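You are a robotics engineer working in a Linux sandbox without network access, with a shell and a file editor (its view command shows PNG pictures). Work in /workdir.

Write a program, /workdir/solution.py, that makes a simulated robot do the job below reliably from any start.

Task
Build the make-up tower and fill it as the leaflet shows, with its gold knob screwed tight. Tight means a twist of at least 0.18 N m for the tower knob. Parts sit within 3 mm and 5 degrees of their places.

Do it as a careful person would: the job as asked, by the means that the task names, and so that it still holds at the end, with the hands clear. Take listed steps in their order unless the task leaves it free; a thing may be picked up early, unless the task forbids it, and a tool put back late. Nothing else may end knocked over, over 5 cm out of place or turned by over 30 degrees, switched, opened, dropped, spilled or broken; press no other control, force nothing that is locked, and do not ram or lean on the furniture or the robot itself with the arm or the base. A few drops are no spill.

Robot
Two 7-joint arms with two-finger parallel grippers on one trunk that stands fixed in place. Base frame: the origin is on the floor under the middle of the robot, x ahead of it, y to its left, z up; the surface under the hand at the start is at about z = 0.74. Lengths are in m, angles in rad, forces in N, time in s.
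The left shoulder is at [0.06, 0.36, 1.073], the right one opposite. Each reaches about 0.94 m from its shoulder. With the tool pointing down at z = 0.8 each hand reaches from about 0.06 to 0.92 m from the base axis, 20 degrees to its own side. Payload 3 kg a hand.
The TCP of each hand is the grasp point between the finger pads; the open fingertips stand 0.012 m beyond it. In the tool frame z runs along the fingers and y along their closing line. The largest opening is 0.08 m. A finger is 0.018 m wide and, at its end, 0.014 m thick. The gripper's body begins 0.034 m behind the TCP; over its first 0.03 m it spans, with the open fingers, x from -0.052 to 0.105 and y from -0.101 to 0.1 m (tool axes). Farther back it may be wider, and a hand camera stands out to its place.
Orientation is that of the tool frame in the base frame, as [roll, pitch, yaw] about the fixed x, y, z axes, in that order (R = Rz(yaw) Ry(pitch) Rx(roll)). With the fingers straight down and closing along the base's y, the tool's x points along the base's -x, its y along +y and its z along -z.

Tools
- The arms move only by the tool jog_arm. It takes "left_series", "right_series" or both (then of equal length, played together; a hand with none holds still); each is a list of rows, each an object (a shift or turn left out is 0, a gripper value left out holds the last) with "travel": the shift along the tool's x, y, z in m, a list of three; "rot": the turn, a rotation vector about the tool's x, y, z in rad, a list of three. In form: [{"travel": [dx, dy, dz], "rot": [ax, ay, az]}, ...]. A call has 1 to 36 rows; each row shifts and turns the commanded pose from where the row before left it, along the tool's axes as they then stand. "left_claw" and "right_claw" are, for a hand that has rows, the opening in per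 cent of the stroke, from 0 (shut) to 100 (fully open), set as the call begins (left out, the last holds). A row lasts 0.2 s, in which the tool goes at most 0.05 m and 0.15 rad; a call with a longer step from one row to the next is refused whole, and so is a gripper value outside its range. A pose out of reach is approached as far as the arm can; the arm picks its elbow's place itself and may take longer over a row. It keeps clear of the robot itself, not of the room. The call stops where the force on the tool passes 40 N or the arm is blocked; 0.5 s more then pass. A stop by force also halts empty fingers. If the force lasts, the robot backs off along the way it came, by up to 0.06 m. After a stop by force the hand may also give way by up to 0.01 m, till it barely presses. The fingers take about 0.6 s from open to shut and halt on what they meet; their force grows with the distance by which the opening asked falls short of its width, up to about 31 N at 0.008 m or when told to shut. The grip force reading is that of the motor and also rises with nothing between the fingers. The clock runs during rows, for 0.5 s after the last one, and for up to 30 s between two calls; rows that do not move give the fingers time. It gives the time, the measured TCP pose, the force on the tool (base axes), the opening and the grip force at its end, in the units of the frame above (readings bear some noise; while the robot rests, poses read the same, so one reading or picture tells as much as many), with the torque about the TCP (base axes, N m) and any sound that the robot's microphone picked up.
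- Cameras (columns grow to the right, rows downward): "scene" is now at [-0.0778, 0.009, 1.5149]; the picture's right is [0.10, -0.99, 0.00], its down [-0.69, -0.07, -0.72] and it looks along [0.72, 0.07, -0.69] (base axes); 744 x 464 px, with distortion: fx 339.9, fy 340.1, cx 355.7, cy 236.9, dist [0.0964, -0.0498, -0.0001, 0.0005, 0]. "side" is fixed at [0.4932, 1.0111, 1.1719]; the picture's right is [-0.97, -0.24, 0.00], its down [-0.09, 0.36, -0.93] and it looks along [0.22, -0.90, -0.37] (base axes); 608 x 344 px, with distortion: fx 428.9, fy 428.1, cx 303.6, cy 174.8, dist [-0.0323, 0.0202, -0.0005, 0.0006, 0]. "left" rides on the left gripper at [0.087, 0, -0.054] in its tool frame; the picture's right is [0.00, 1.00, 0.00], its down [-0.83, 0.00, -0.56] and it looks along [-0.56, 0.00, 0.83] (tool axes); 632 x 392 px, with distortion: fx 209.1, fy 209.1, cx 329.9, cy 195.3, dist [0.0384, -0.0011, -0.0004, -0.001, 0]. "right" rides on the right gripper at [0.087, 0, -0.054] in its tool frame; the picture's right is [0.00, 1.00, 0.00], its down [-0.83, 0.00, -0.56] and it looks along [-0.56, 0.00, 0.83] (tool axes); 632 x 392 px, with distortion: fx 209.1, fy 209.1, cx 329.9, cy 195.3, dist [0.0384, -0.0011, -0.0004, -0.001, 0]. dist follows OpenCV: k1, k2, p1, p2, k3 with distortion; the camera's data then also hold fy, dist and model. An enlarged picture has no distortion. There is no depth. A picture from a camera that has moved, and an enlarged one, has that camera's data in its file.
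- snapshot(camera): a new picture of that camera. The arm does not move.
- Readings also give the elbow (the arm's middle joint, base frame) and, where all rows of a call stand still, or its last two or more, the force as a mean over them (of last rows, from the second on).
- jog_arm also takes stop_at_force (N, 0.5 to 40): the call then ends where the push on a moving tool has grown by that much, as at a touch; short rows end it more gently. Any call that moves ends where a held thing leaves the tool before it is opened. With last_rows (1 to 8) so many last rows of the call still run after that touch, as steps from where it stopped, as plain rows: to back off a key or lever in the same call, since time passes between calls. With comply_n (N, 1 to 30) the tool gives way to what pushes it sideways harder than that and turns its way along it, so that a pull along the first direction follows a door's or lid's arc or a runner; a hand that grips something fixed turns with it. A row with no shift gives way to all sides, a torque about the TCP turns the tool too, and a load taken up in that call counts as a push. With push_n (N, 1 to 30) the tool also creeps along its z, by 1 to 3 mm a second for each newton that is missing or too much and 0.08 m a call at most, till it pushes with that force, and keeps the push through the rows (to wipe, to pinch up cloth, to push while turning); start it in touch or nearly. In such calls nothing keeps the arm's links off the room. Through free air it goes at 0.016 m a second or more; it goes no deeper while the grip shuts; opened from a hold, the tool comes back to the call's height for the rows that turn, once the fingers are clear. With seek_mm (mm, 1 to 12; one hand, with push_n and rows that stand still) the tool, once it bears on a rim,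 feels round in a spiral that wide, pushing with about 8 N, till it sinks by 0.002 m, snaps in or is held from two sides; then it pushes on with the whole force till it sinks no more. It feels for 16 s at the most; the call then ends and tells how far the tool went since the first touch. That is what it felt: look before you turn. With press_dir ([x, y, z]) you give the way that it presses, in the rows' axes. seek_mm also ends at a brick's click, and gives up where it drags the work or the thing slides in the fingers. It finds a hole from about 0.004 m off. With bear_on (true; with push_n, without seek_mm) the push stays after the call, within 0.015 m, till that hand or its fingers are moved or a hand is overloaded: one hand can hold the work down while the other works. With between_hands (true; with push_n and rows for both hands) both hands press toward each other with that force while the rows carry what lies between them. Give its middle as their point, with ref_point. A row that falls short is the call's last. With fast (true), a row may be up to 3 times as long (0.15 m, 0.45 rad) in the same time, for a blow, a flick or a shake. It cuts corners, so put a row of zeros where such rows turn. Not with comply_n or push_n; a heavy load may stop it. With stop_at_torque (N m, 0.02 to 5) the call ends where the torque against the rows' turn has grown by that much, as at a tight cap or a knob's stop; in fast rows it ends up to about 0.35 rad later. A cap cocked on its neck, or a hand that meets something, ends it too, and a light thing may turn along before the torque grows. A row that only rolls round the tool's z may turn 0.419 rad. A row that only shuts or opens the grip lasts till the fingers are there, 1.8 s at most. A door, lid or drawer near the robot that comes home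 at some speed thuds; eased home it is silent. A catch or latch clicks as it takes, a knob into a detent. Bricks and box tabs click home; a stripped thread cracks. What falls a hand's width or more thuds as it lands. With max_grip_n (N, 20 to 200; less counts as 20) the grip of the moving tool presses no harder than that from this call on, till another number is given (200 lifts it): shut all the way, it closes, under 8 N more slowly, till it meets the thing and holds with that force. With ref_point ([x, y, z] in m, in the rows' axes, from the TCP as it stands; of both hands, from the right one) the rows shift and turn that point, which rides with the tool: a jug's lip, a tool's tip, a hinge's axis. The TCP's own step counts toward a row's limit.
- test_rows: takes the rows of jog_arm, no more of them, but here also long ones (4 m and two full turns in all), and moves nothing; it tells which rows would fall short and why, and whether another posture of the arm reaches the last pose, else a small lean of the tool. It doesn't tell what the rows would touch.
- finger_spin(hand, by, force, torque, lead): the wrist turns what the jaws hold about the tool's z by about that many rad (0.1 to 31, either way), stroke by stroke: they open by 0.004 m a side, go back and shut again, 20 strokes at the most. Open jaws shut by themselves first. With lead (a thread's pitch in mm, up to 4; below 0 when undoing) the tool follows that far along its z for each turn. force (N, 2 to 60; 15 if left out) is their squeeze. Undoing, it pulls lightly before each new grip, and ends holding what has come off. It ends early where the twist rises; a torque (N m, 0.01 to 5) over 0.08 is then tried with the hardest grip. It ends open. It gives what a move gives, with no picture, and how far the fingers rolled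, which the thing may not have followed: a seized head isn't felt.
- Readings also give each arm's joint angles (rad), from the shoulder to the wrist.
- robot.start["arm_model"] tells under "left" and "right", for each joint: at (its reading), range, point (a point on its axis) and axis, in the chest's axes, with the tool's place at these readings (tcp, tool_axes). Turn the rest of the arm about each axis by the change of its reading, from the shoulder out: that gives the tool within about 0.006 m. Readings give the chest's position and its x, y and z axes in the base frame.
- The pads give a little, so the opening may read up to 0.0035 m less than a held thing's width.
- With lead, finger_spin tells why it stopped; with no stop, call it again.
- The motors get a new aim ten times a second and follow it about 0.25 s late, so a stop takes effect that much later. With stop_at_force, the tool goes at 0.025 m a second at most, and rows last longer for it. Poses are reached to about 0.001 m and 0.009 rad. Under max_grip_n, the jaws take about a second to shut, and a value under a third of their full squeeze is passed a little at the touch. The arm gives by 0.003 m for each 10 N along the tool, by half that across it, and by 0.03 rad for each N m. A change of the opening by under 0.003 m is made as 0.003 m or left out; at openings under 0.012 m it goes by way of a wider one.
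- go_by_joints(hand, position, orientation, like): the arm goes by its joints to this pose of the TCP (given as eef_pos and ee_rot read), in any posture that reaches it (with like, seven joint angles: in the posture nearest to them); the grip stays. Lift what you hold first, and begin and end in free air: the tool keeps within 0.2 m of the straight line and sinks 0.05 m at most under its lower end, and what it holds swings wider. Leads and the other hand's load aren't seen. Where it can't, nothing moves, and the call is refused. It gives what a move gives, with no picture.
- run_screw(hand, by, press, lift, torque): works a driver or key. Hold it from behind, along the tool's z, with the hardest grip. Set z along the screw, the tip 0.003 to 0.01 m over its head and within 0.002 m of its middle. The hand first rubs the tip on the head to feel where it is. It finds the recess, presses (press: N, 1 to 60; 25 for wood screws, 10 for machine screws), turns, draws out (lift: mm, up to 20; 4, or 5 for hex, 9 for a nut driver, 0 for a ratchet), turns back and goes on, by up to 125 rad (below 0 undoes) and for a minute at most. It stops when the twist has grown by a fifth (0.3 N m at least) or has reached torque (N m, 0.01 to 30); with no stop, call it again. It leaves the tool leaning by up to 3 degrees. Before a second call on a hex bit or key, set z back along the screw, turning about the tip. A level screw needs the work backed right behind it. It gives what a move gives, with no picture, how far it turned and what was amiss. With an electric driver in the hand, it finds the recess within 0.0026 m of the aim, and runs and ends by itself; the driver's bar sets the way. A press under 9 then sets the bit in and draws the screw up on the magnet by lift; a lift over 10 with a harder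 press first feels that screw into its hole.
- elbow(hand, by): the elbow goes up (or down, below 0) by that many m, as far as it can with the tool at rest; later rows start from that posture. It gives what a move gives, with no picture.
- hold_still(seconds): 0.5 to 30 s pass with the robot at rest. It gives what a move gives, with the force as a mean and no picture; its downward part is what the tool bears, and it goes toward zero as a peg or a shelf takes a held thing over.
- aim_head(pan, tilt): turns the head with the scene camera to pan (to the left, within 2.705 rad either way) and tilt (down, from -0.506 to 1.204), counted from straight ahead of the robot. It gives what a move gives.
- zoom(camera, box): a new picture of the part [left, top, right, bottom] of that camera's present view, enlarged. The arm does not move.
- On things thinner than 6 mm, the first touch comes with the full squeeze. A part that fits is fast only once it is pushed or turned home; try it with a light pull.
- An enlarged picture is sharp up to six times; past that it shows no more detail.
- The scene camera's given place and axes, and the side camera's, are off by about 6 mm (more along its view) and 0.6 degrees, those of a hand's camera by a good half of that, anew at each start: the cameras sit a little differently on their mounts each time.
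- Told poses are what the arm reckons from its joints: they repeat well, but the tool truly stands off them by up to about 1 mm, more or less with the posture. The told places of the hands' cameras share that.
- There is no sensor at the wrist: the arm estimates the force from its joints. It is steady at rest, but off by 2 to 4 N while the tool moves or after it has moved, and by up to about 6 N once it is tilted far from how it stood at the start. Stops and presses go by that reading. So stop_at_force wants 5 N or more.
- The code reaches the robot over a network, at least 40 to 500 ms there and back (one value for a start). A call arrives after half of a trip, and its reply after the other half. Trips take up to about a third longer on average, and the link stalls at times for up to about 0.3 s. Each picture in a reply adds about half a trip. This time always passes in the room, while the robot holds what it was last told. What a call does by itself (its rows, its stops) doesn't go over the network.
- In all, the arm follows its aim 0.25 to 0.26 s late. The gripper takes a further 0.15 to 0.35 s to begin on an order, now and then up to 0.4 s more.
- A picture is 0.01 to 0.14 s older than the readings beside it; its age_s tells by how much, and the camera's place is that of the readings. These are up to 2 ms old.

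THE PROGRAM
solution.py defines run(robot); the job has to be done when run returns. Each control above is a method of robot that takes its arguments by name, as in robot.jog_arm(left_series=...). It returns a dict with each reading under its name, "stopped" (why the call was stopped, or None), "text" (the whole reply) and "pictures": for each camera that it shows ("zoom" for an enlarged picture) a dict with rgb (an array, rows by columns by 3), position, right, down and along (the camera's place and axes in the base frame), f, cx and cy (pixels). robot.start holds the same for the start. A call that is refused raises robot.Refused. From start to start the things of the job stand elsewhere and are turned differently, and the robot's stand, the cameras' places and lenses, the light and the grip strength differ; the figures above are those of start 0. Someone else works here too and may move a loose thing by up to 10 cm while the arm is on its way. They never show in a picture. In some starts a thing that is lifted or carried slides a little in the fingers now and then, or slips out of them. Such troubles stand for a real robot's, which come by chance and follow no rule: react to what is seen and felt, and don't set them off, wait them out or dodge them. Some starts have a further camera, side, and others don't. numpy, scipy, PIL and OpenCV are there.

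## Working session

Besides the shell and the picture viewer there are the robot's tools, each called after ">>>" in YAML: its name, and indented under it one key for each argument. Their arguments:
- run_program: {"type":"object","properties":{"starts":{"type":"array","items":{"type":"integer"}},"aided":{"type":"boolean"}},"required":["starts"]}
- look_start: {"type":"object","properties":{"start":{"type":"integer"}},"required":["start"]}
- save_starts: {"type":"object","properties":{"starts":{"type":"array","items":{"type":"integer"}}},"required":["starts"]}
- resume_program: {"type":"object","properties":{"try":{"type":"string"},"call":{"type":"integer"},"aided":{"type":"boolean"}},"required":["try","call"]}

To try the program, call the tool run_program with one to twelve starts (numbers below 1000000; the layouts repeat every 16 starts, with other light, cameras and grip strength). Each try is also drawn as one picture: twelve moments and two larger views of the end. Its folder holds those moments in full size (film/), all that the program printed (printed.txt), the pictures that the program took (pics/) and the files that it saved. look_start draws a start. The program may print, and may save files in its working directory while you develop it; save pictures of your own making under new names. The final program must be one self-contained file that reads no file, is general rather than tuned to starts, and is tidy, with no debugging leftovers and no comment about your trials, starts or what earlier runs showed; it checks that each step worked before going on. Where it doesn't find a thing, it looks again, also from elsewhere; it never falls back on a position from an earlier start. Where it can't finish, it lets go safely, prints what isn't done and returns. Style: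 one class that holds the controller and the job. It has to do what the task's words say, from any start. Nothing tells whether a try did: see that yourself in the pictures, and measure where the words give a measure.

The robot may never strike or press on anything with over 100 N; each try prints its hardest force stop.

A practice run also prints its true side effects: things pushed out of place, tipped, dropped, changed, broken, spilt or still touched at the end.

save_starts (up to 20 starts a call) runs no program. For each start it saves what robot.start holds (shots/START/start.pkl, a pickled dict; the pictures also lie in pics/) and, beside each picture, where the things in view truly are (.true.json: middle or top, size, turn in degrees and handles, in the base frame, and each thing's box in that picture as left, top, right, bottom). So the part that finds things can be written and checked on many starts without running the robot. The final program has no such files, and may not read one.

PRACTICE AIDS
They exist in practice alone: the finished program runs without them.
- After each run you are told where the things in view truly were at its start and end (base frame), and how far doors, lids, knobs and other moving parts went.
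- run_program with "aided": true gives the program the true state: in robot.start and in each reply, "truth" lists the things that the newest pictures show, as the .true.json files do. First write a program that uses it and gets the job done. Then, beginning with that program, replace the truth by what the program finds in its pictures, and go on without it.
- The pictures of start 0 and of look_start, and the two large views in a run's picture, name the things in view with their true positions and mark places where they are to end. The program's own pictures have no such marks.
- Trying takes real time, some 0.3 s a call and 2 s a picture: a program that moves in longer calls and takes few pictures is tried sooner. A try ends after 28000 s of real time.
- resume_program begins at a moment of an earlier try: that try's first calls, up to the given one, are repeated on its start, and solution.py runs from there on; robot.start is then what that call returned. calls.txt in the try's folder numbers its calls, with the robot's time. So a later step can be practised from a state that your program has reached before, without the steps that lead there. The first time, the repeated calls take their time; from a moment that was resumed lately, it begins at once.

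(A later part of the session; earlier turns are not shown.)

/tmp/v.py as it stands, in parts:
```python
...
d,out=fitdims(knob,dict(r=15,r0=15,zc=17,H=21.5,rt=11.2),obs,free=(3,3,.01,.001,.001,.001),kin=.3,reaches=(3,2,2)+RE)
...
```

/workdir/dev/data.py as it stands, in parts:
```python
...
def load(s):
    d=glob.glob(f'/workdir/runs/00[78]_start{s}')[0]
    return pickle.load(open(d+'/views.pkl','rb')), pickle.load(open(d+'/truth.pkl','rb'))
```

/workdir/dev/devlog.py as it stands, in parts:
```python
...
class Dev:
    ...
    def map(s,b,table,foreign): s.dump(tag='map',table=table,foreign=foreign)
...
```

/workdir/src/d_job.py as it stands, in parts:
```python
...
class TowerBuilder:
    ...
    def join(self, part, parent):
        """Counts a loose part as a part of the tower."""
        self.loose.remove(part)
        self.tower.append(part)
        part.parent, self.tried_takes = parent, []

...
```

```bash
cd /workdir && cat > dev/dg.py <<'E'
import sys,glob,re
W=int(sys.argv[2]) if len(sys.argv)>2 else 0
for d in sorted(glob.glob(f'/workdir/runs/{sys.argv[1]}*')):
    L=open(d+'/log.txt').read().splitlines(); out=[]; last=None
    for i,l in enumerate(L):
        c=l[1:].split()[0] if l.startswith('[') else ''
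        if ' PICK ' in l:
            m=re.search(r'PICK (\w+)( tier)? (\w).*leans (\S+) (\S+) tools (\S+) (\S+)',l); a,b,t,u=map(float,m.groups()[3:])
            out.append(f' {m[1][:3]}{m[3].upper()}'+(f'{{{a:.1f}>{b:.1f},{t:.1f}>{u:.1f}}}' if a>.1 else f'~{t:.1f}' if t>.05 else ''))
        elif ' PRESS ' in l:
            z=float(re.search(r'PRESS [a-z ]+\[([^\]]*)\]',l)[1].split()[2]); out.append(f'({z:.1f})' if abs(z)>1.2 else '.')
        elif 'SLID' in l: out.append(f'<SLID@{c}>')
        elif 'SETBACK' in l:
            s=l[l.index('SETBACK')+8:][:50]
            out.append(f'\n  !{c} {s}' if s!=last else f' !{c}'); last=s
        elif 'NOTE fallen' in l: m=re.search(r'fallen ([a-z ]+) \[.*-> \[(.*?)\] axis \[(.*?)\] col (\S+) sup (\S+)',l); out.append(f' [F{c} {m[1][:3]} '+','.join(f'{float(x):.0f}' for x in m[2].split())+f' z{float(m[3].split()[2]):.1f} {m[4]}/{m[5]}]')
        elif 'NOTE twists' in l: out.append(' tw'+re.sub(' +',' ',re.search(r'twists (\[.*?\])',l)[1]))
        elif 'NOTE inspect' in l: out.append(' min '+min(l.split()[4:],key=lambda s:int(s[3:])))
        elif '] spin' in l: out.append(' sp'+re.search(r'rolled: (\d+)',l)[1])
    print(d.split('/')[-1][4:],''.join(out))
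E
python dev/dg.py 017
```

```text
start32  potL. lipR. basL. potL. potL<SLID@145>. potL. potL~0.4. divL. divL(9.4). divL. divL. colR. larL~0.2(-2.2) botR. botR(-1.2) botR(-1.4) botR~0.2(-1.2) smaR~0.4. smaR<SLID@481>. knoR(8.1) sp18 sp15 sp3 tw[-5.52 -5.3 ] tw[-2.84 -2.87] tw[0.29 0.18] lipR. lipR. lipR~0.2. lipR~0.6. tw[2.76 2.45] min pot0
start33  potL. basR. potL
  !97 the pot has slipped out of the fingers [F151 pot 592,130,761 z0.0 0.64/0.81] potL{1.6>0.3,0.5>0.8}<SLID@167>(-2.4) potL. potL. potL. potL~0.2<SLID@255>. divL(1.2) divL. divL. divL. colR. larL. botR. botR
  !449 the bottle has slipped out of the fingers [F503 bot 492,202,765 z-0.3 -0.10/0.10] [F516 bot 562,-21,774 z0.1 -0.10/0.27] [F528 bot 518,-257,756 z0.1 -0.07/0.12] [F540 bot 690,-357,755 z-0.0 0.84/0.64] botR{1.6>0.0,0.5>1.1}. botR. botR. botR. smaR. knoR(8.1) sp18 sp15 sp3 tw[-3.49 -2.84] tw[-3.64 -2.97] tw[1.76 1.62] lipR. lipR. lipR. lipR~0.4<SLID@806>. tw[4.34 4.21] min pot0
start34  potL. basL. potL. potL. potR. potL. divL. divL. divL. divL. colR. larL~0.2. botR(-1.3) botR. botR. botR. smaR~0.6
  !425 the right hand fell short !430 !431 !432 !433 !434 !435 !436 !437 !438 !439
start35  potL<SLID@55>. botR. basR. potR<SLID@121>. potL<SLID@144>. potL<SLID@166>. potL<SLID@188>. divL(9.4). divL. divL. divL. colR. larL~0.2. botR. botR. botR. botR. smaR. knoR(9.0) sp19 sp15 sp2 tw[-4.51 -4. ] tw[2.25 2.51] tw[-5.15 -4.21] lipR. lipR. lipR. lipR. tw[2.22 2.55] min pot0
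start37  basR. potL. potL. potL~0.4. potL~0.4. divL. divL(9.0). divL. divL. colR. larL. botR. botR. botR. botR~0.2(-1.3) smaR~0.2. lipR. knoR(8.5) sp17 sp15 sp4 tw[-2.67 -1.85] tw[-2.32 -1.67] tw[1.48 1.37] lipR. lipR. lipR. lipR~0.6. tw[1. 2.59] min lip-3
start38  potL~0.2. lipL<SLID@79>(7.2) basL. potL. potL. potL. potL. divL. divL(9.1). divL. divL
  !293 the divider has slipped out of the fingers divL
  !309 a divider has been moved divL. colR~0.6
  !349 a bottle has been moved colR~0.8
  !364 a lipstick has been moved colR~0.6
  !377 a bottle has been moved colR~0.8. larL~0.2. botR. botR<SLID@470>. botR. botR. smaR~0.6. knoR
  !558 the knob has slipped out of the fingers knoR !580 knoR<SLID@604>(9.2) sp19 sp15 sp3 tw[-9.95 -9.7 ] tw[4.75 4.15] tw[6.22 5.32] lipR. lipR. lipL. lipR~0.2. tw[-4.36 -3.05] min pot0
start39  colL. basL. potL. potL. potL. potL. divL. divL. divL. divL. colR. larL~0.8(-1.4) botR(-1.4) botR. botR. botR~0.2. smaR~0.4. knoR(8.3) sp18 sp15 sp6 tw[-2.12 0.11] tw[-7.55 -6.85] tw[3.53 2.85] lipR<SLID@550>. lipR. lipR. lipR~0.2<SLID@616>(2.5)<SLID@625>(2.6)(2.8)
  !638 the lipstick does not go into its place<SLID@652>(1.9) lipR.
  !685 the right hand was stopped on its way: stopped in  !695 !702 tw[ 0.07 -0.05] min pot0
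start40 
  !22 the left camera does not see the base where it was potL. potR. basR~0.4. potL. potR. potL. potL. divL. divL. divL. divL. colR. larL~0.2. botR. botR. botR. botR. smaR~0.4. smaR(1.4) knoR(8.8) sp17 sp15 sp4 tw[-6.7 -6.3] tw[-0.45 -0.54] lipR<SLID@579>. lipR. lipR. lipR~0.2. tw[-1.96 -1.55] min pot0
start41  basL~0.2. potL. potL. potL. potL~0.2. divL. divL. divL. divL. colR. larL. botR(-2.0) botR. botR(-1.4) botR. smaR. knoR(8.0) sp18 sp15 sp4 tw[-4.28 -3.93] tw[1.07 0.6 ] lipR. lipR. lipR. lipR~0.6. tw[-1.38 -1.32] min pot0
start42  colR. potL. botR. basR. potL. potL. potL. potL. divL. divL. divL. divL. colR. larL~0.2. botR. botR<SLID@411>(-1.5) botR
  !429 the bottle has slipped out of the fingers [F483 bot 493,225,763 z0.2 -0.09/0.10] [F496 bot 686,-192,754 z-0.0 0.76/0.66] botR{1.6>0.0,0.5>1.1}
  !510 the right hand was stopped on its way down: stoppe. botR. botR~0.2. smaR~0.6. knoR(8.5) sp18 sp15 sp4 tw[-5.2 -5.03] tw[-1.21 -0.95] lipR. lipR. lipR. lipR. tw[1.89 0.24] min pot0
start43  botR. basR~0.4. potL. potL. potL. potL~0.2. divL. divL. divL. divL. colR~0.6. larL~0.2. botR. botR. botR. botR. smaR~0.2. lipR. knoR(9.7) sp17 sp16 sp4 tw[-2.18 -6.21] tw[ 1.73 -2.09] tw[ 2. -1.74] lipR. lipR. lipR. lipR~0.2. tw[ 1.81 -0.48] min pot0
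start44  potL
  !52 the pot has slipped out of the fingers potL. lipL. basL~0.4
  !111 the base is not where it was basR~0.6. potL. potL. potL. potL. divL. divL. divL. divL. colR. larL. botR. botR. botR. botR~0.2. lipR. smaR~0.4. lipR. knoR(8.9) sp18 sp15 sp4 tw[-4.71 -4.55] tw[5.94 9.03] tw[-5.79 -5.21]
  !618 the right hand fell short tw[-1.64 -2.16] tw[-0.73 -0.87] lipL. lipR<SLID@697>(3.9)(4.0)<SLID@712>(6.7)
  !718 the lipstick does not go into its place(6.5) lipR. lipR. lipR. tw[-2.98 -2.24] min pot0
```

```bash
cd /workdir && for s in 44 38; do grep -E "refit (base|large|small)|NOTE twists|SETBACK" runs/017_start$s/log.txt | awk -F'[][ ]' '$2>'$([ $s = 44 ] && echo 560 || echo 600) | head -22 | cut -c1-150; done; echo; grep -E "^\[42[2-9]|^\[43[01]" runs/017_start34/log.txt | cut -c1-250;  grep -E "^\[68[0-9]|^\[69[0-5]" runs/017_start39/log.txt | cut -c1-220; grep -E "^\[61[0-9]" runs/017_start44/log.txt | cut -c1-220
```

```text
[580 983]   refit base d [-0.35  0.08 -0.11] [-2. -3.  0.] z 739.18 sup 0.78 153
[580 983]   refit large tier d [ 0.63 -0.12  0.66] [  5.   1. -84.] z 821.16 sup 0.51 519
[580 983]   refit small tier d [ 1.1  -0.16  0.63] [ 1. -2. 10.] z 884.22 sup 0.77 1311
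[580 983] NOTE twists [-4.71 -4.55] base [657.7   26.86 739.18] 179.74
[599 1025]   refit base d [ 0.07 -0.15  0.66] [  -1.   -3. -156.] z 739.84 sup 0.83 153
[599 1025]   refit large tier d [ 0.39 -0.04  0.26] [  5.  -3. 105.] z 822.08 sup 0.46 561
[599 1025]   refit small tier d [ 0.23  0.26 -0.72] [-3.  3. 51.] z 884.42 sup 0.82 1303
[599 1025] NOTE twists [5.94 9.03] base [657.71  27.02 739.84] 170.80
[616 1057]   refit base d [-0.03  0.01 -0.02] [  1.  -3. 160.] z 739.82 sup 0.83 169
[616 1057]   refit large tier d [ 0.37 -0.02  0.01] [  6.   0. -74.] z 822.07 sup 0.54 532
[616 1057]   refit small tier d [0.15 0.53 0.13] [ -5.   1. -44.] z 884.54 sup 0.83 1362
[616 1057] NOTE twists [-5.79 -5.21] base [657.73  27.   739.82] 179.95
[618 1072] SETBACK the right hand fell short
[642 1106]   refit base d [-1.19  0.37  1.7 ] [ 1.  1. 41.] z 741.52 sup 0.81 150
[642 1106]   refit large tier d [ 0.12 -0.39 -0.3 ] [-2.  8. 73.] z 823.47 sup 0.56 553
[642 1106]   refit small tier d [-0.34  0.05 -0.06] [ -3.   0. -19.] z 885.88 sup 0.80 1274
[642 1106] NOTE twists [-1.64 -2.16] base [658.63  26.14 741.52] -177.72
[661 1148]   refit base d [ 0.16 -0.02 -0.13] [ 1. -2.  3.] z 741.39 sup 0.82 151
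[661 1148]   refit large tier d [0.28 0.12 0.2 ] [ -4.   3. -17.] z 823.53 sup 0.63 537
[661 1148]   refit small tier d [-0.2  -0.27  0.39] [ 5. -2.  7.] z 886.33 sup 0.85 1298
[661 1148] NOTE twists [-0.73 -0.87] base [658.5   26.23 741.39] -177.54
[673 1169]   refit small tier d [ 0.75 -0.28 -0.58] [-2.  2. -3.] z 885.75 sup 0.97 383
[603 921]   refit large tier d [-0.68 -0.53 -1.19] [-0. -1. 10.] z 821.29 sup 0.66 162
[607 924]   refit large tier d [-0.14  0.12 -0.02] [-0.  0.  1.] z 821.27 sup 0.58 89
[629 1116]   refit base d [-0.55  0.82 -0.59] [ 1. -2. 70.] z 739.62 sup 0.80 122
[629 1116]   refit large tier d [0.67 0.1  0.86] [   5.   -2. -165.] z 821.54 sup 0.48 536
[629 1116]   refit small tier d [0.73 0.22 0.86] [-3. -9.  7.] z 884.14 sup 0.80 1223
[629 1116] NOTE twists [-9.95 -9.7 ] base [657.52  32.9  739.62] -86.38
[646 1148]   refit base d [-0.14 -0.15 -0.16] [  2.   1. -75.] z 739.47 sup 0.86 152
[646 1148]   refit large tier d [ 0.1  -0.05  0.42] [ 1. -3. 85.] z 821.80 sup 0.50 527
[646 1148]   refit small tier d [ 0.    0.26 -0.31] [ -1.  -1. -15.] z 884.10 sup 0.78 1364
[646 1148] NOTE twists [4.75 4.15] base [657.71  32.97 739.47] -90.69
[663 1182]   refit base d [ 0.38  0.25 -0.16] [ -1.  -0. -89.] z 739.30 sup 0.82 152
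[663 1182]   refit large tier d [-0.07  0.27  0.4 ] [ -6.  -5. 103.] z 822.04 sup 0.54 553
[663 1182]   refit small tier d [ 0.23 -0.54 -0.1 ] [ 4.  3. -5.] z 884.23 sup 0.82 1392
[663 1182] NOTE twists [6.22 5.32] base [657.26  32.91 739.3 ] -95.79
[681 1217]   refit small tier d [ 0.97 -0.32  0.34] [ 2.  4. 19.] z 884.57 sup 0.88 305
[685 1221]   refit small tier d [-0.13 -0.08 -0.13] [-0.  1. -1.] z 884.44 sup 0.89 245
[705 1244]   refit small tier d [-0.24  0.31 -0.27] [-2. -3. -1.] z 884.17 sup 0.94 350
[709 1249]   refit small tier d [0.01 0.18 0.14] [-0.  0. -1.] z 884.32 sup 0.93 210
[729 1275]   refit small tier d [ 0.23 -0.85 -0.13] [ 1.  1. 10.] z 884.19 sup 0.94 323
[733 1280]   refit small tier d [ 0.41  0.35 -0.14] [-0.  0. -1.] z 884.05 sup 0.93 149
[754 1307]   refit small tier d [-0.69  0.32  0.94] [ -3.   3. -12.] z 884.98 sup 0.90 241
[758 1312]   refit small tier d [-0.26 -0.05 -0.48] [-0.  0. -0.] z 884.51 sup 0.80 191

[422 673]   jog r 5 [718.  79. 906.] err [ 0.12 -0.6   0.24] [ 0. -5. -0.] F [ 0.7  0.  -1. ] gap 25.20 {} 
[424 674]   refit bottle d [0.06 0.48 0.32] [-3. -5. -0.] z 827.40 sup 0.93 152
[424 674 real 882] PICK small tier right [ 902. -192.  740.] -> [671.  33. 884.] h 16.80 None leans 0.00 0.00 tools 0.60 0.60 cost 7.89 tilt 0.60 yaws 3.01 3.14
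[425 676]   jog r 29 [ 902. -192.  835.] err [-164.11  237.9    71.73] [-872. -177. 2524.] F [ 0.8  0.3 -0.7] gap 39.30 {'claw': 48.8} 
[425 676] SETBACK the right hand fell short
[426 677]   jog l 1 [ 450.  480. 1150.] err [-0.3   0.1  -0.23] [ 2. -1. -2.] F [-0.7 -0.2 -1.5] gap 79.50 {'claw': 100.0} 
[427 678]   jog l 1 [ 450.  480. 1150.] err [-0.2   0.1  -0.23] [ 2. -1. -2.] F [-0.7 -0.2 -1.6] gap 79.50 {} 
[428 679]   jog r 1 [ 902. -192.  835.] err [-164.21  238.1    71.93] [-872. -176. 2525.] F [ 0.5  0.4 -0.2] gap 45.30 {'claw': 56.6} 
[429 682]   jog r 7 [ 902. -192.  935.] err [-211.41  221.6    58.93] [-872. -176. 2525.] F [-0.7 -0.5  0.3] gap 45.30 {} 
[430 686]   jog r 29 [ 580. -300. 1120.] err [181.56 457.92  76.17] [-696.  -75. 1492.] F [ 0.7  0.1 -1.1] gap 80.10 {'claw': 100.0} 
[430 686] SETBACK the right hand fell short
[431 687]   jog r 1 [ 580. -300. 1120.] err [181.46 458.12  76.47] [-697.  -72. 1490.] F [ 0.3  0.2 -0.7] gap 80.10 {'claw': 100.0} 
[431 687] SETBACK the right hand fell short
[680 1240]   jog r 1 [693.  91. 948.] err [0.12 0.49 0.5 ] [-1.  1. -4.] F [-0.6 -0.5  1.2] gap 19.60 {} 
[681 1241]   jog r 1 [693.  91. 948.] err [0.52 0.39 0.9 ] [-1. -0. -4.] F [-0.7 -0.4  1.4] gap 29.60 {'claw': 36.2} 
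[682 1243]   jog r 5 [693.  91. 983.] err [-0.08 -0.11  1.  ] [-1. -0. -4.] F [-0.5  0.  -0.1] gap 29.60 {} 
[684 1244]   refit lipstick d [ 0.9   0.12 -0.34] [-4. -6.  0.] z 888.30 sup 0.88 113
[685 1249]   jog r 17 [ 450. -480. 1150.] err [ 14.81  37.46 -13.85] [-2. -5. -6.] F [0.6 1.2 0.3] gap 79.90 {'claw': 100.0} stopped in row 17 (right hand): the arm was blocked; the commanded pose is now the measured one
[685 1249] SETBACK the right hand was stopped on its way: stopped in row 17 (right hand): the arm was blocked; the commanded pose is now the measured one
[686 1250]   jog r 1 [ 465. -443. 1136.] err [-0.3  0.5  0.5] [-0.  2.  0.] F [0.6 0.9 0.5] gap 79.90 {'claw': 100.0} 
[687 1250]   jog r 1 [ 465. -443. 1136.] err [-0.3  0.5  0.5] [-0.  2.  0.] F [0.5 1.1 0.5] gap 79.90 {} 
[688 1253]   jog r 7 [ 580. -300. 1120.] err [-0.09  0.96 -0.55] [-1.  2. -6.] F [-1.2 -0.5  0.7] gap 79.90 {'claw': 100.0} 
[689 1255]   jog l 7 [ 580.  300. 1120.] err [0.9  0.5  0.14] [ 1. -0. -6.] F [-1.2  1.2  0.8] gap 79.60 {'claw': 100.0} 
[694 1256] survey tower 0.47 0.57 1.9 rac47/100 (47/100) div[-0.23 -0.18 -0.4  -0.53] missing {}
[695 1261]   jog r 7 [ 450. -480. 1150.] err [20.21 28.36 -5.15] [-2. -3. -6.] F [-0.1  1.4  0.9] gap 79.90 {'claw': 100.0} stopped in row 7 (right hand): the arm was blocked; the commanded pose is now the measured one
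[695 1261] SETBACK the right hand was stopped on its way: stopped in row 7 (right hand): the arm was blocked; the commanded pose is now the measured one
[611 1051]   jog l 14 [658.  27. 962.] err [ 0.33 -0.26 -0.49] [ 2. -0. -0.] F [-0.5 -1.8 -1.5] gap 39.40 {} 
[614 1056]   jog l 16 [658.  27. 964.] err [-0.17 -0.66 -0.55] [-1.  1. -2.] F [ 0.  0. -1.] gap 39.40 {} 
[616 1057]   refit base d [-0.03  0.01 -0.02] [  1.  -3. 160.] z 739.82 sup 0.83 169
[616 1057]   refit large tier d [ 0.37 -0.02  0.01] [  6.   0. -74.] z 822.07 sup 0.54 532
[616 1057]   refit small tier d [0.15 0.53 0.13] [ -5.   1. -44.] z 884.54 sup 0.83 1362
[616 1057] NOTE twists [-5.79 -5.21] base [657.73  27.   739.82] 179.95
[617 1068]   jog l 32 [ 450.  480. 1150.] err [-0.6   0.2  -0.97] [ 5. -0. -2.] F [-0.5 -0.3 -1.5] gap 79.60 {'claw': 100.0} 
[618 1072]   jog r 16 [658.  28. 926.] err [ 2.21  4.6  21.12] [-21. -25.  -1.] F [-4.6 -1.4 36. ] gap 39.10 {'claw': 48.8} 
[618 1072] SETBACK the right hand fell short
[619 1074]   jog l 1 [ 450.  480. 1150.] err [-0.6  -0.5  -1.27] [ 4. -0. -2.] F [-0.6 -1.  -1.5] gap 79.60 {'claw': 100.0} 
```

```bash
cd /workdir && grep -E "^ *(425|426) " runs/017_start34/calls.txt | cut -c1-400; grep -E "^ *(685|695|702) " runs/017_start39/calls.txt | cut -c1-400; grep -E "^\[(39[0-9]|4[012][0-9]).*(PICK|jog r [0-9][0-9])" runs/017_start34/log.txt | cut -c1-200; grep -E "^\[(6[5-9][0-9]|7[0-9][0-9]).*(PICK|jog r ([7-9]|[0-9][0-9]) )" runs/017_start39/log.txt | cut -c1-170; ls runs/017_start39/film; python - <<'E'
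import pickle,glob
p=sorted(glob.glob('/workdir/shots/*/start.pkl'))[0]; s=pickle.load(open(p,'rb')); m=s['arm_model']['right']
for k,v in m.items(): print(k,v)
E
```

```text
425 676.4 s jog_arm
426 677.3 s jog_arm
685 1248.7 s jog_arm
695 1261.1 s jog_arm
702 1270.3 s jog_arm
[397 638]   jog r 10 [625. -14. 876.] err [-0.12  0.02  0.74] [-2.  0.  4.] F [-0.8 -0.5  1.5] gap 15.00 {'orce': 10} 
[401 642 real 838] PICK bottle right [ 725. -258.  741.] -> [718.  79. 827.] h 38.50 None leans 0.00 0.00 tools 0.00 0.00 cost 2.71 tilt 0.00 yaws 1.05 -0.00
[402 647]   jog r 18 [ 725. -258.  832.] err [ 0.03  0.09 -0.04] [-4. -0.  6.] F [ 0.4  1.3 -0.4] gap 25.20 {'claw': 31.2} 
[411 660]   jog r 16 [718.  79. 902.] err [-0.1   0.03 -0.  ] [-1. -2. -5.] F [ 0.7 -0.9 -0.2] gap 15.30 {} 
[420 670]   jog r 10 [718.  79. 876.] err [0.52 0.3  0.73] [ 5. -5.  7.] F [0.6 0.9 0.3] gap 15.30 {'orce': 10} 
[424 674 real 882] PICK small tier right [ 902. -192.  740.] -> [671.  33. 884.] h 16.80 None leans 0.00 0.00 tools 0.60 0.60 cost 7.89 tilt 0.60 yaws 3.01 3.14
[425 676]   jog r 29 [ 902. -192.  835.] err [-164.11  237.9    71.73] [-872. -177. 2524.] F [ 0.8  0.3 -0.7] gap 39.30 {'claw': 48.8} 
[653 1206]   jog r 10 [ 647. -303.  807.] err [0.1  0.07 0.28] [-2.  4.  3.] F [-0.1  0.7  0.5] gap 19.00 {'orce': 9} 
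[657 1211]   jog r 13 [ 647. -303.  787.] err [ 0.7   0.07 16.88] [-1.  4.  2.] F [ 0.4 -0.2  0. ] gap 19.00 {'orce': 10} stopped in row 7 (right hand): the force on the 
[661 1215 real 1765] PICK lipstick right [ 648. -301.  740.] -> [693.  91. 889.] h 47.50 None leans 0.00 0.00 tools 0.00 0.00 cost 2.07 tilt 0.00 yaws 0.78 -0.02
[670 1229]   jog r 17 [ 693.   91. 1008.] err [-1.69  0.78  0.92] [-1. -1. -7.] F [ 0.7 -0.5  0.7] gap 19.60 {} 
[675 1234]   jog r 7 [693.  91. 962.] err [-0.2   0.2   0.12] [-1.  2. -5.] F [-2.   0.9  1.3] gap 19.60 {'orce': 9} 
[679 1239]   jog r 10 [693.  91. 947.] err [0.22 0.59 1.47] [-1. -0. -4.] F [-0.8 -0.2  3.1] gap 19.60 {'orce': 10} 
[685 1249]   jog r 17 [ 450. -480. 1150.] err [ 14.81  37.46 -13.85] [-2. -5. -6.] F [0.6 1.2 0.3] gap 79.90 {'claw': 100.0} stopped in row 17 (right hand): the arm was b
[688 1253]   jog r 7 [ 580. -300. 1120.] err [-0.09  0.96 -0.55] [-1.  2. -6.] F [-1.2 -0.5  0.7] gap 79.90 {'claw': 100.0} 
[695 1261]   jog r 7 [ 450. -480. 1150.] err [20.21 28.36 -5.15] [-2. -3. -6.] F [-0.1  1.4  0.9] gap 79.90 {'claw': 100.0} stopped in row 7 (right hand): the arm was blo
[696 1263]   jog r 7 [ 580. -300. 1120.] err [ 0.91  1.16 -0.05] [2. 2. 4.] F [ 0.2  0.3 -1.1] gap 79.90 {'claw': 100.0} 
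[702 1270]   jog r 7 [ 450. -480. 1150.] err [21.61 30.06 -4.45] [-2. -3.  2.] F [0.8 0.6 0.8] gap 79.90 {'claw': 100.0} stopped in row 7 (right hand): the arm was blocke
[703 1272]   jog r 7 [ 580. -300. 1120.] err [-0.09  0.16  0.15] [-1. -3.  2.] F [-0.6 -1.3  0.6] gap 79.90 {'claw': 100.0} 
[709 1279]   jog r 7 [ 450. -480. 1150.] err [-0.59  0.46  0.05] [-2. -2. -0.] F [-0.3  1.5 -1.2] gap 79.90 {'claw': 100.0} 
00_0s.png
01_36s.png
02_63s.png
03_153s.png
04_218s.png
05_307s.png
06_385s.png
07_542s.png
08_746s.png
09_1039s.png
10_1157s.png
11_1309s.png
at [0.12811, -0.11816, 0.09826, 2.21692, 0.01466, 1.04161, 0.22183]
range [[-2.86234, 2.86234], [-1.72788, 1.72788], [-2.86234, 2.86234], [0.10472, 3.03687], [-2.86234, 2.86234], [-0.57596, 3.12414], [-3.64774, 2.07694]]
point [[0.06, -0.36, 0.0], [0.06, -0.36, 0.0], [0.0231, -0.3648, 0.3138], [0.1029, -0.3463, 0.3235], [0.4669, -0.2642, 0.2011], [0.4669, -0.2642, 0.2011], [0.5529, -0.245, 0.0941]]
axis [[0.0, 0.0, 1.0], [-0.1277, 0.9918, 0.0], [-0.1169, -0.0151, 0.993], [-0.2238, 0.9746, -0.0116], [0.8429, 0.1876, -0.5042], [-0.2166, 0.9763, 0.0012], [0.0003, 0.0013, -1.0]]
slides [False, False, False, False, False, False, False]
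tcp [0.5529, -0.2449, -0.0059]
tool_axes [[-1.0, 0.0035, -0.0003], [0.0035, 1.0, 0.0013], [0.0003, 0.0013, -1.0]]
```

```bash
cd /workdir; ls; wc -l src/* dev/*.py; cat build.py
```

```text
bak
build.py
dev
mont.py
pics
runs
shots
solution.py
src
start0
   314 src/a_shapes.py
   470 src/b_vision.py
   340 src/c_room.py
   740 src/d_job.py
     4 dev/data.py
    51 dev/devlog.py
    20 dev/dg.py
    61 dev/e1.py
    20 dev/e2.py
    22 dev/e3.py
    21 dev/e4.py
    16 dev/e5.py
    16 dev/e6.py
   103 dev/eng.py
    50 dev/explib.py
    11 dev/g0.py
    49 dev/g1.py
    40 dev/g2.py
    54 dev/g3.py
    27 dev/g4.py
    67 dev/lib.py
    14 dev/off.py
    21 dev/rl.py
     5 dev/sub.py
    15 dev/t1.py
    22 dev/t10.py
     8 dev/t11.py
    13 dev/t12.py
    10 dev/t13.py
     9 dev/t2.py
    15 dev/t3.py
    10 dev/t3b.py
    22 dev/t4.py
    21 dev/t5.py
    28 dev/t6.py
     6 dev/t7.py
    17 dev/t8.py
    13 dev/t9.py
    18 dev/vm.py
  2763 total
import sys,re
parts=[open(f'/workdir/src/{f}.py').read() for f in ('a_shapes','b_vision','c_room','d_job')]
s=''.join(parts)
if 'final' in sys.argv: s=''.join(l for l in s.splitlines(True) if not l.rstrip().endswith('#DEV'))
else:
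    s+=open('/workdir/dev/devlog.py').read()
    for a in sys.argv[1:]: s+=(open(a).read() if a.endswith('.py') else a)+'\n'
compile(s,'solution.py','exec'); open('/workdir/solution.py','w').write(s); print(len(s.splitlines()),'lines')
```

```bash
cd /workdir; cat src/a_shapes.py
```

```text
"""Builds the make-up tower of the leaflet and fills it.

Every part has a model made of drums and slabs. The hand cameras find the parts by matching the
models' colours and then fit their edges; the same models tell where a hand has room. Lengths are
in mm throughout and are turned into metres only at the robot's controls.
"""
from itertools import product
from types import SimpleNamespace

import cv2
import numpy as np
from scipy.spatial import cKDTree
from scipy.spatial.transform import Rotation

QUARTER = np.pi / 2
TURN = 2 * np.pi
UP = np.array([0.0, 0.0, 1.0])
TABLE_Z = 740.0


class Record(SimpleNamespace):
    """A bundle of named values that equals only itself."""
    __eq__, __ne__, __hash__ = object.__eq__, object.__ne__, object.__hash__


# ------------------------------------------------------------------ poses (4 x 4 matrices)

def pose_of(position=(0, 0, 0), rotation=None):
    pose = np.eye(4)
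    pose[:3, 3] = position
    if rotation is not None:
        pose[:3, :3] = rotation
    return pose


def rotation_of(vector):
    return cv2.Rodrigues(np.asarray(vector, float))[0]


def vector_of(rotation):
    return Rotation.from_matrix(rotation).as_rotvec()


def about_z(angle):
    return rotation_of([0, 0, angle])


def shifted(pose, by):
    return pose_of(pose[:3, 3] + by, pose[:3, :3])


def inverse(pose):
    return np.linalg.inv(pose)


def apply(pose, points):
    return points @ pose[:3, :3].T + pose[:3, 3]


def distance(pose, other):
    return np.linalg.norm(pose[:3, 3] - other[:3, 3])


def angle_between(pose, other):
    return np.linalg.norm(vector_of(pose[:3, :3].T @ other[:3, :3]))


def heading(pose):
    """The turn of a pose about the vertical, read from its y axis."""
    return np.arctan2(-pose[0, 1], pose[1, 1])


def lean(pose):
    """How far a part's own z axis is from the vertical."""
    return np.arccos(np.clip(pose[2, 2], -1, 1))


def wrap(angle, period=TURN):
    return (angle + period / 2) % period - period / 2


def polar(radius, angle):
    return np.stack([radius * np.cos(angle), radius * np.sin(angle)], -1)


def cell_centres(low, high, step):
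    count = max(1, int(round((high - low) / step)))
    return low + (high - low) * (np.arange(count) + 0.5) / count


def lattice(*axes):
    return np.stack(np.meshgrid(*axes, indexing='ij'), -1).reshape(-1, len(axes))


# ------------------------------------------------------------------ models of the parts

# Each paint's range in brightness, redness and yellowness, as logarithms relative to the table.
PAINTS = {
    'table': ((-0.60, 0.30), (-0.03, 0.03), (-0.03, 0.03)),
    'white': ((-0.60, 0.80), (0.11, 0.22), (-0.12, -0.03)),
    'copper': ((-0.65, 0.35), (0.25, 0.52), (0.05, 0.27)),
    'mint': ((-0.80, 0.10), (-0.16, -0.05), (-0.03, 0.04)),
    'brown': ((-1.00, -0.20), (0.30, 0.70), (0.06, 0.32)),
    'black': ((-2.50, -0.85), (0.00, 0.25), (-0.20, 0.10)),
    'gold': ((-0.90, 0.40), (0.15, 0.45), (0.30, 1.20)),
    'pink': ((-0.70, 0.45), (0.25, 0.68), (-0.20, -0.08)),
    'wood': ((-0.80, 0.30), (0.22, 0.38), (0.10, 0.30)),
}
PAINT_INDEX = {name: i for i, name in enumerate(PAINTS)}


def drum(radius, z0, z1, paint, at=(0, 0), hole=0.0, taper=None, outline=False):
    """An upright cylinder, tube or cone; with outline its two contour lines count as edges."""
    return Record(round=True, radius=radius, top_radius=radius if taper is None else taper, z0=z0, z1=z1,
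                  at=np.array(at, float), hole=hole, paint=paint, outline=outline)


def slab(xs, ys, zs, paint, turn=0.0):
    low, high = np.array([xs, ys, zs], float).T
    return Record(round=False, low=low, high=high, axes=about_z(turn), paint=paint, outline=False)


def circle(radius, z, at=(0, 0), sign=0):
    """Edge samples as rows of point, tangent and sign (1: brighter inside, -1: darker inside)."""
    count = int(np.clip(radius * 1.5, 28, 72))
    angles = cell_centres(0, TURN, TURN / count)
    one = np.ones((count, 1))
    return np.hstack([polar(radius, angles) + at, z * one, polar(1, angles + QUARTER), 0 * one, sign * one])


def line(start, end, turn=0.0, sign=0, count=5):
    start, end = about_z(turn) @ start, about_z(turn) @ end
    points = start + (end - start) * np.linspace(0.15, 0.85, count)[:, None]
    tangent = (end - start) / np.linalg.norm(end - start)
    return np.hstack([points, np.tile([*tangent, sign], (count, 1))])


def rectangle(x0, x1, half, z, turn=0.0, sign=0, counts=(5, 5)):
    corners = [(x0, -half, z), (x1, -half, z), (x1, half, z), (x0, half, z)]
    return np.vstack([line(corners[i], corners[(i + 1) % 4], turn, sign, counts[i % 2]) for i in range(4)])


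def peg_edges(z0, z1):
    uprights = [line((7.75, 7.75, z0), (7.75, 7.75, z1), k * QUARTER) for k in range(4)]
    return [rectangle(-8, 8, 8, z0), rectangle(-8, 8, 8, z1), *uprights]


def rounded_corner(side, y):
    a = np.linspace(0.2, 1.37, 5)
    return np.c_[side * (23.2 + 11.8 * np.cos(a)), 0 * a + y, 33.6 + 11.8 * np.sin(a),
                 -side * np.sin(a), 0 * a, np.cos(a), 0 * a]


def surface(solid, step):
    """Samples of a solid's outside as rows of point, normal and area."""
    faces = []
    if solid.round:
        around = cell_centres(0, TURN, min(step / solid.radius, TURN / 12))
        angle, z = lattice(around, cell_centres(solid.z0, solid.z1, step)).T
        slope = (solid.top_radius - solid.radius) / (solid.z1 - solid.z0)
        radius, slant = solid.radius + slope * (z - solid.z0), np.hypot(1, slope)
        area = TURN * radius * slant * (solid.z1 - solid.z0) / len(z)
        faces.append(np.c_[polar(radius, angle) + solid.at, z, polar(1 / slant, angle), 0 * z - slope / slant, area])
        for outer, level, facing in ((solid.top_radius, solid.z1, 1), (solid.radius, solid.z0, -1)):
            radii = cell_centres(solid.hole, outer, step)
            for radius in radii:
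                angle = cell_centres(0, TURN, min(step / radius, TURN / 6))
                area = TURN * radius * (outer - solid.hole) / len(radii) / len(angle)
                faces.append(np.c_[polar(radius, angle) + solid.at, np.tile([level, 0, 0, facing, area], (len(angle), 1))])
        return np.vstack(faces)
    size = solid.high - solid.low
    for axis in range(3):
        for level, facing in ((solid.low[axis], -1), (solid.high[axis], 1)):
            points = lattice(*[[level] if k == axis else cell_centres(solid.low[k], solid.high[k], step) for k in range(3)])
            rest = [*(facing * solid.axes[:, axis]), size.prod() / size[axis] / len(points)]
            faces.append(np.c_[points @ solid.axes.T, np.tile(rest, (len(points), 1))])
    return np.vstack(faces)


def corners(solid):
    """Points whose convex hull is the solid."""
    if not solid.round:
        return lattice(*zip(solid.low, solid.high)) @ solid.axes.T
    angles = cell_centres(0, TURN, TURN / 24)
    return np.vstack([np.c_[polar(radius, angles) + solid.at, np.full(24, z)]
                      for radius, z in ((solid.radius, solid.z0), (solid.top_radius, solid.z1))])


def blocked(solids, points, eye, skin=0.15):
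    """Which of the points the solids hide from the eye; all are in the solids' own frame."""
    rays = eye - points
    rays[np.abs(rays) < 1e-9] = 1e-9
    hidden = np.zeros(len(points), bool)
    for solid in solids:
        if solid.round:
            ends = (np.array([[solid.z0 + skin], [solid.z1 - skin]]) - points[:, 2]) / rays[:, 2]
            first, last = np.maximum(ends.min(0), 0), np.minimum(ends.max(0), 1)
            slope = (solid.top_radius - solid.radius) / (solid.z1 - solid.z0)
            wall, widening = solid.radius - skin + slope * (points[:, 2] - solid.z0), slope * rays[:, 2]
            offset = points[:, :2] - solid.at
            a, b, c = (rays[:, :2] ** 2).sum(1), (offset * rays[:, :2]).sum(1), (offset ** 2).sum(1)
            nearest = np.clip((wall * widening - b) / (a - widening ** 2 + 1e-12), first, last)
            along = np.array([first, last, nearest])
            squared = (a * along + 2 * b) * along + c
            hit = (last > first) & (squared < (wall + widening * along) ** 2).any(0)
            hidden |= hit & (squared.max(0) > (solid.hole + skin) ** 2) if solid.hole else hit
        else:
            bounds = np.array([[solid.low + skin], [solid.high - skin]])
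            ends = (bounds - points @ solid.axes) / (rays @ solid.axes + 1e-12)
            hidden |= np.maximum(ends.min(0).max(1), 0) < np.minimum(ends.max(0).min(1), 1)
    return hidden


def model(solids, edges, period=0.0, step=5.0, shoulders=()):
    """A part's model. period is the turn after which it looks the same again (0: any turn);
    shoulders are a plate's rounded corners as x, z and radius."""
    skin = [np.c_[rows, np.full(len(rows), PAINT_INDEX[solid.paint])]
            for solid in solids for rows in [surface(solid, step)]]
    hull = np.vstack([corners(solid) for solid in solids])
    return Record(solids=solids, edges=np.vstack(edges), skin=np.vstack(skin), hull=hull, period=period, shoulders=shoulders,
                  paints=sorted({PAINT_INDEX[solid.paint] for solid in solids}),
                  radius=np.linalg.norm(hull[:, :2], axis=1).max(), height=hull[:, 2].max(),
                  centre=UP * np.average(np.vstack(skin)[:, 2], weights=np.vstack(skin)[:, 6]))


AXES = [k * QUARTER for k in range(4)]
RINGS = [polar(66.0, angle + QUARTER / 2) for angle in AXES]
CUPS = [polar(34.6, angle) for angle in AXES]
RACK_PLACES = [np.array([0, y, 8]) for y in (-52.5, -17.5, 17.5, 52.5)]

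MODELS = {
    'base': model(
        [drum(109.8, 0, 12, 'white'), drum(109.8, 11, 26, 'copper', hole=104), slab((-8, 8), (-8, 8), (12, 32.3), 'white'),
         *[drum(24.7, 12, 18.3, 'white', at, hole=22) for at in RINGS],
         *[slab((27.3, 104), (-5.6, 5.6), (12, 21), 'white', turn) for turn in AXES]],
        [circle(109.8, 26), circle(103.6, 12, sign=1), rectangle(-8, 8, 8, 32.3, sign=1),
         *[circle(radius, z, at, sign) for at in RINGS for radius, z, sign in ((24.7, 18.9, 1), (21.75, 17.8, -1))],
         *[rectangle(27.3, 105, 5.6, 22.2, turn, 1, (12, 2)) for turn in AXES],
         *[rectangle(30.3, 101.7, 2.4, 21, turn, -1, (12, 1)) for turn in AXES]],
        QUARTER, 18),
    'pot': model(
        [drum(21, 0, 28, 'mint', outline=True), drum(21.5, 28, 38.5, 'copper', outline=True),
         drum(21.5, 38.5, 40, 'copper', taper=20)],
        [circle(21, 1.5), circle(21.5, 28), circle(21.5, 38.5), circle(20, 40)], step=7),
    'divider': model(
        [slab((-35, 35), (-1.95, 1.95), (0, 35), 'pink'), slab((-23.2, 23.2), (-1.95, 1.95), (35, 45.4), 'pink')],
        [rows for y in (-1.95, 1.95) for rows in (
            line((-30, y, 45.4), (30, y, 45.4), count=12), line((-40, y, 0), (40, y, 0), count=12),
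            line((-35, y, -4), (-35, y, 39), count=9), line((35, y, -4), (35, y, 39), count=9),
            rounded_corner(-1, y), rounded_corner(1, y))] + [line((x, -1.5, 0), (x, 1.5, 0)) for x in (-35, 35)],
        np.pi, 8, [(-23.2, 33.6, 11.8), (23.2, 33.6, 11.8)]),
    'rack': model(
        [slab((-45, 45), (-70, 70), (0, 8), 'wood'),
         *[slab((-39.5, 39.5), (y - 5.8, y + 5.8), (8, 17.5), 'wood') for _, y, _ in RACK_PLACES]],
        [rectangle(-44.9, 44.9, 69.9, 7.9, counts=(12, 18))], np.pi, 14),
    'column': model(
        [drum(16, 0, 70, 'copper', outline=True), slab((-7.9, 7.9), (-7.9, 7.9), (70, 86.5), 'white')],
        [circle(16, 0.3), circle(16, 70), *peg_edges(70, 86.5)], QUARTER, 7),
    'large tier': model(
        [drum(87.9, 0, 6, 'white'), drum(87.7, 5, 15.3, 'copper', hole=83.4), drum(16, 6, 62, 'copper', outline=True),
         slab((-7.9, 7.9), (-7.9, 7.9), (62, 89.5), 'white'), drum(4, 89.5, 102.5, 'white', outline=True),
         *[drum(16.7, 6, 15.2, 'white', at, hole=14.7) for at in RINGS]],
        [circle(87.7, 15.3), circle(83.4, 6, sign=1), circle(87.9, 0.2), circle(16, 6), circle(16, 62), *peg_edges(62, 89.5),
         *[circle(radius, z, at, sign) for at in RINGS for radius, z, sign in ((16.7, 15.2, 1), (14, 14.2, -1))]],
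        QUARTER, 14),
    'bottle': model(
        [drum(13.5, 0, 11, 'brown', outline=True), drum(13.5, 11, 28, 'white', outline=True), drum(13.5, 28, 32, 'brown'),
         drum(13.5, 32, 38, 'brown', taper=8), drum(8, 38, 52, 'white', outline=True), drum(8, 52, 54, 'white', taper=6)],
        [circle(13.5, 1), circle(13.5, 11), circle(13.5, 28), circle(13.5, 32), circle(8, 38), circle(8, 52), circle(6, 54)]),
    'small tier': model(
        [drum(49, 0, 5, 'white'), drum(15, 5, 30, 'copper', outline=True),
         *[drum(13, 5, 15.6, 'copper', at, hole=10.5) for at in CUPS]],
        [circle(49, 5, sign=1), circle(15, 5), circle(15, 30), rectangle(-8.35, 8.35, 8.35, 30, sign=-1),
         *[circle(radius, z, at) for at in CUPS for radius, z in ((13, 15.6), (13, 5), (10.5, 5), (10.5, 14.9))]],
        QUARTER, 8),
    'knob': model(
        [drum(14.7, 0, 17.5, 'gold', outline=True), drum(14.7, 17.5, 22, 'gold', taper=11)],
        [circle(14.7, 1.4), circle(11, 22)]),
    'lipstick': model(
        [drum(9.8, 0, 25, 'black', outline=True), drum(10, 25, 28.7, 'gold'), drum(10, 28.7, 66, 'black', outline=True),
         drum(10, 66, 68, 'black', taper=8)],
        [circle(9.8, 0.5), circle(10, 25), circle(10, 28.7), circle(10, 66), circle(8, 68)]),
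}


def placed(solid, pose):
    """A solid after a shift and a turn about the vertical."""
    if solid.round:
        *at, z = apply(pose, np.r_[solid.at, 0])
        return drum(solid.radius, solid.z0 + z, solid.z1 + z, solid.paint, at, solid.hole, solid.top_radius, solid.outline)
    turn = heading(pose) + heading(solid.axes)
    by = pose[:3, 3] @ about_z(turn)
    return slab(*zip(solid.low + by, solid.high + by), solid.paint, turn)


def assembly(parts, period=TURN):
    """One model of several upright parts, each given as its model and its pose."""
    solids = [placed(solid, pose) for shape, pose in parts for solid in shape.solids]
    edges = [np.c_[apply(pose, shape.edges[:, :3]), shape.edges[:, 3:6] @ pose[:3, :3].T, shape.edges[:, 6]] for shape, pose in parts]
    return model(solids, edges, period, 14)


def loaded_rack(places):
    """The model of the rack with dividers in these of its places."""
    dividers = [(MODELS['divider'], pose_of(place)) for place in places]
    return assembly([(MODELS['rack'], np.eye(4)), *dividers], TURN if len(places) % len(RACK_PLACES) else np.pi)


def hand_solids(gap):
    """What of a hand its own camera sees, in the tool frame."""
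    half = gap / 2
    fingers = [slab((-width, width), sorted((side * (half + inner), side * (half + outer))), zs, 'black')
               for side in (-1, 1) for width, inner, outer, zs in ((9.5, -0.3, 15, (-9, 10.5)), (11.5, 1, 28, (-40, -5)))]
    return [*fingers, slab((-34, 34), (-104, 104), (-100, -33), 'white')]
```

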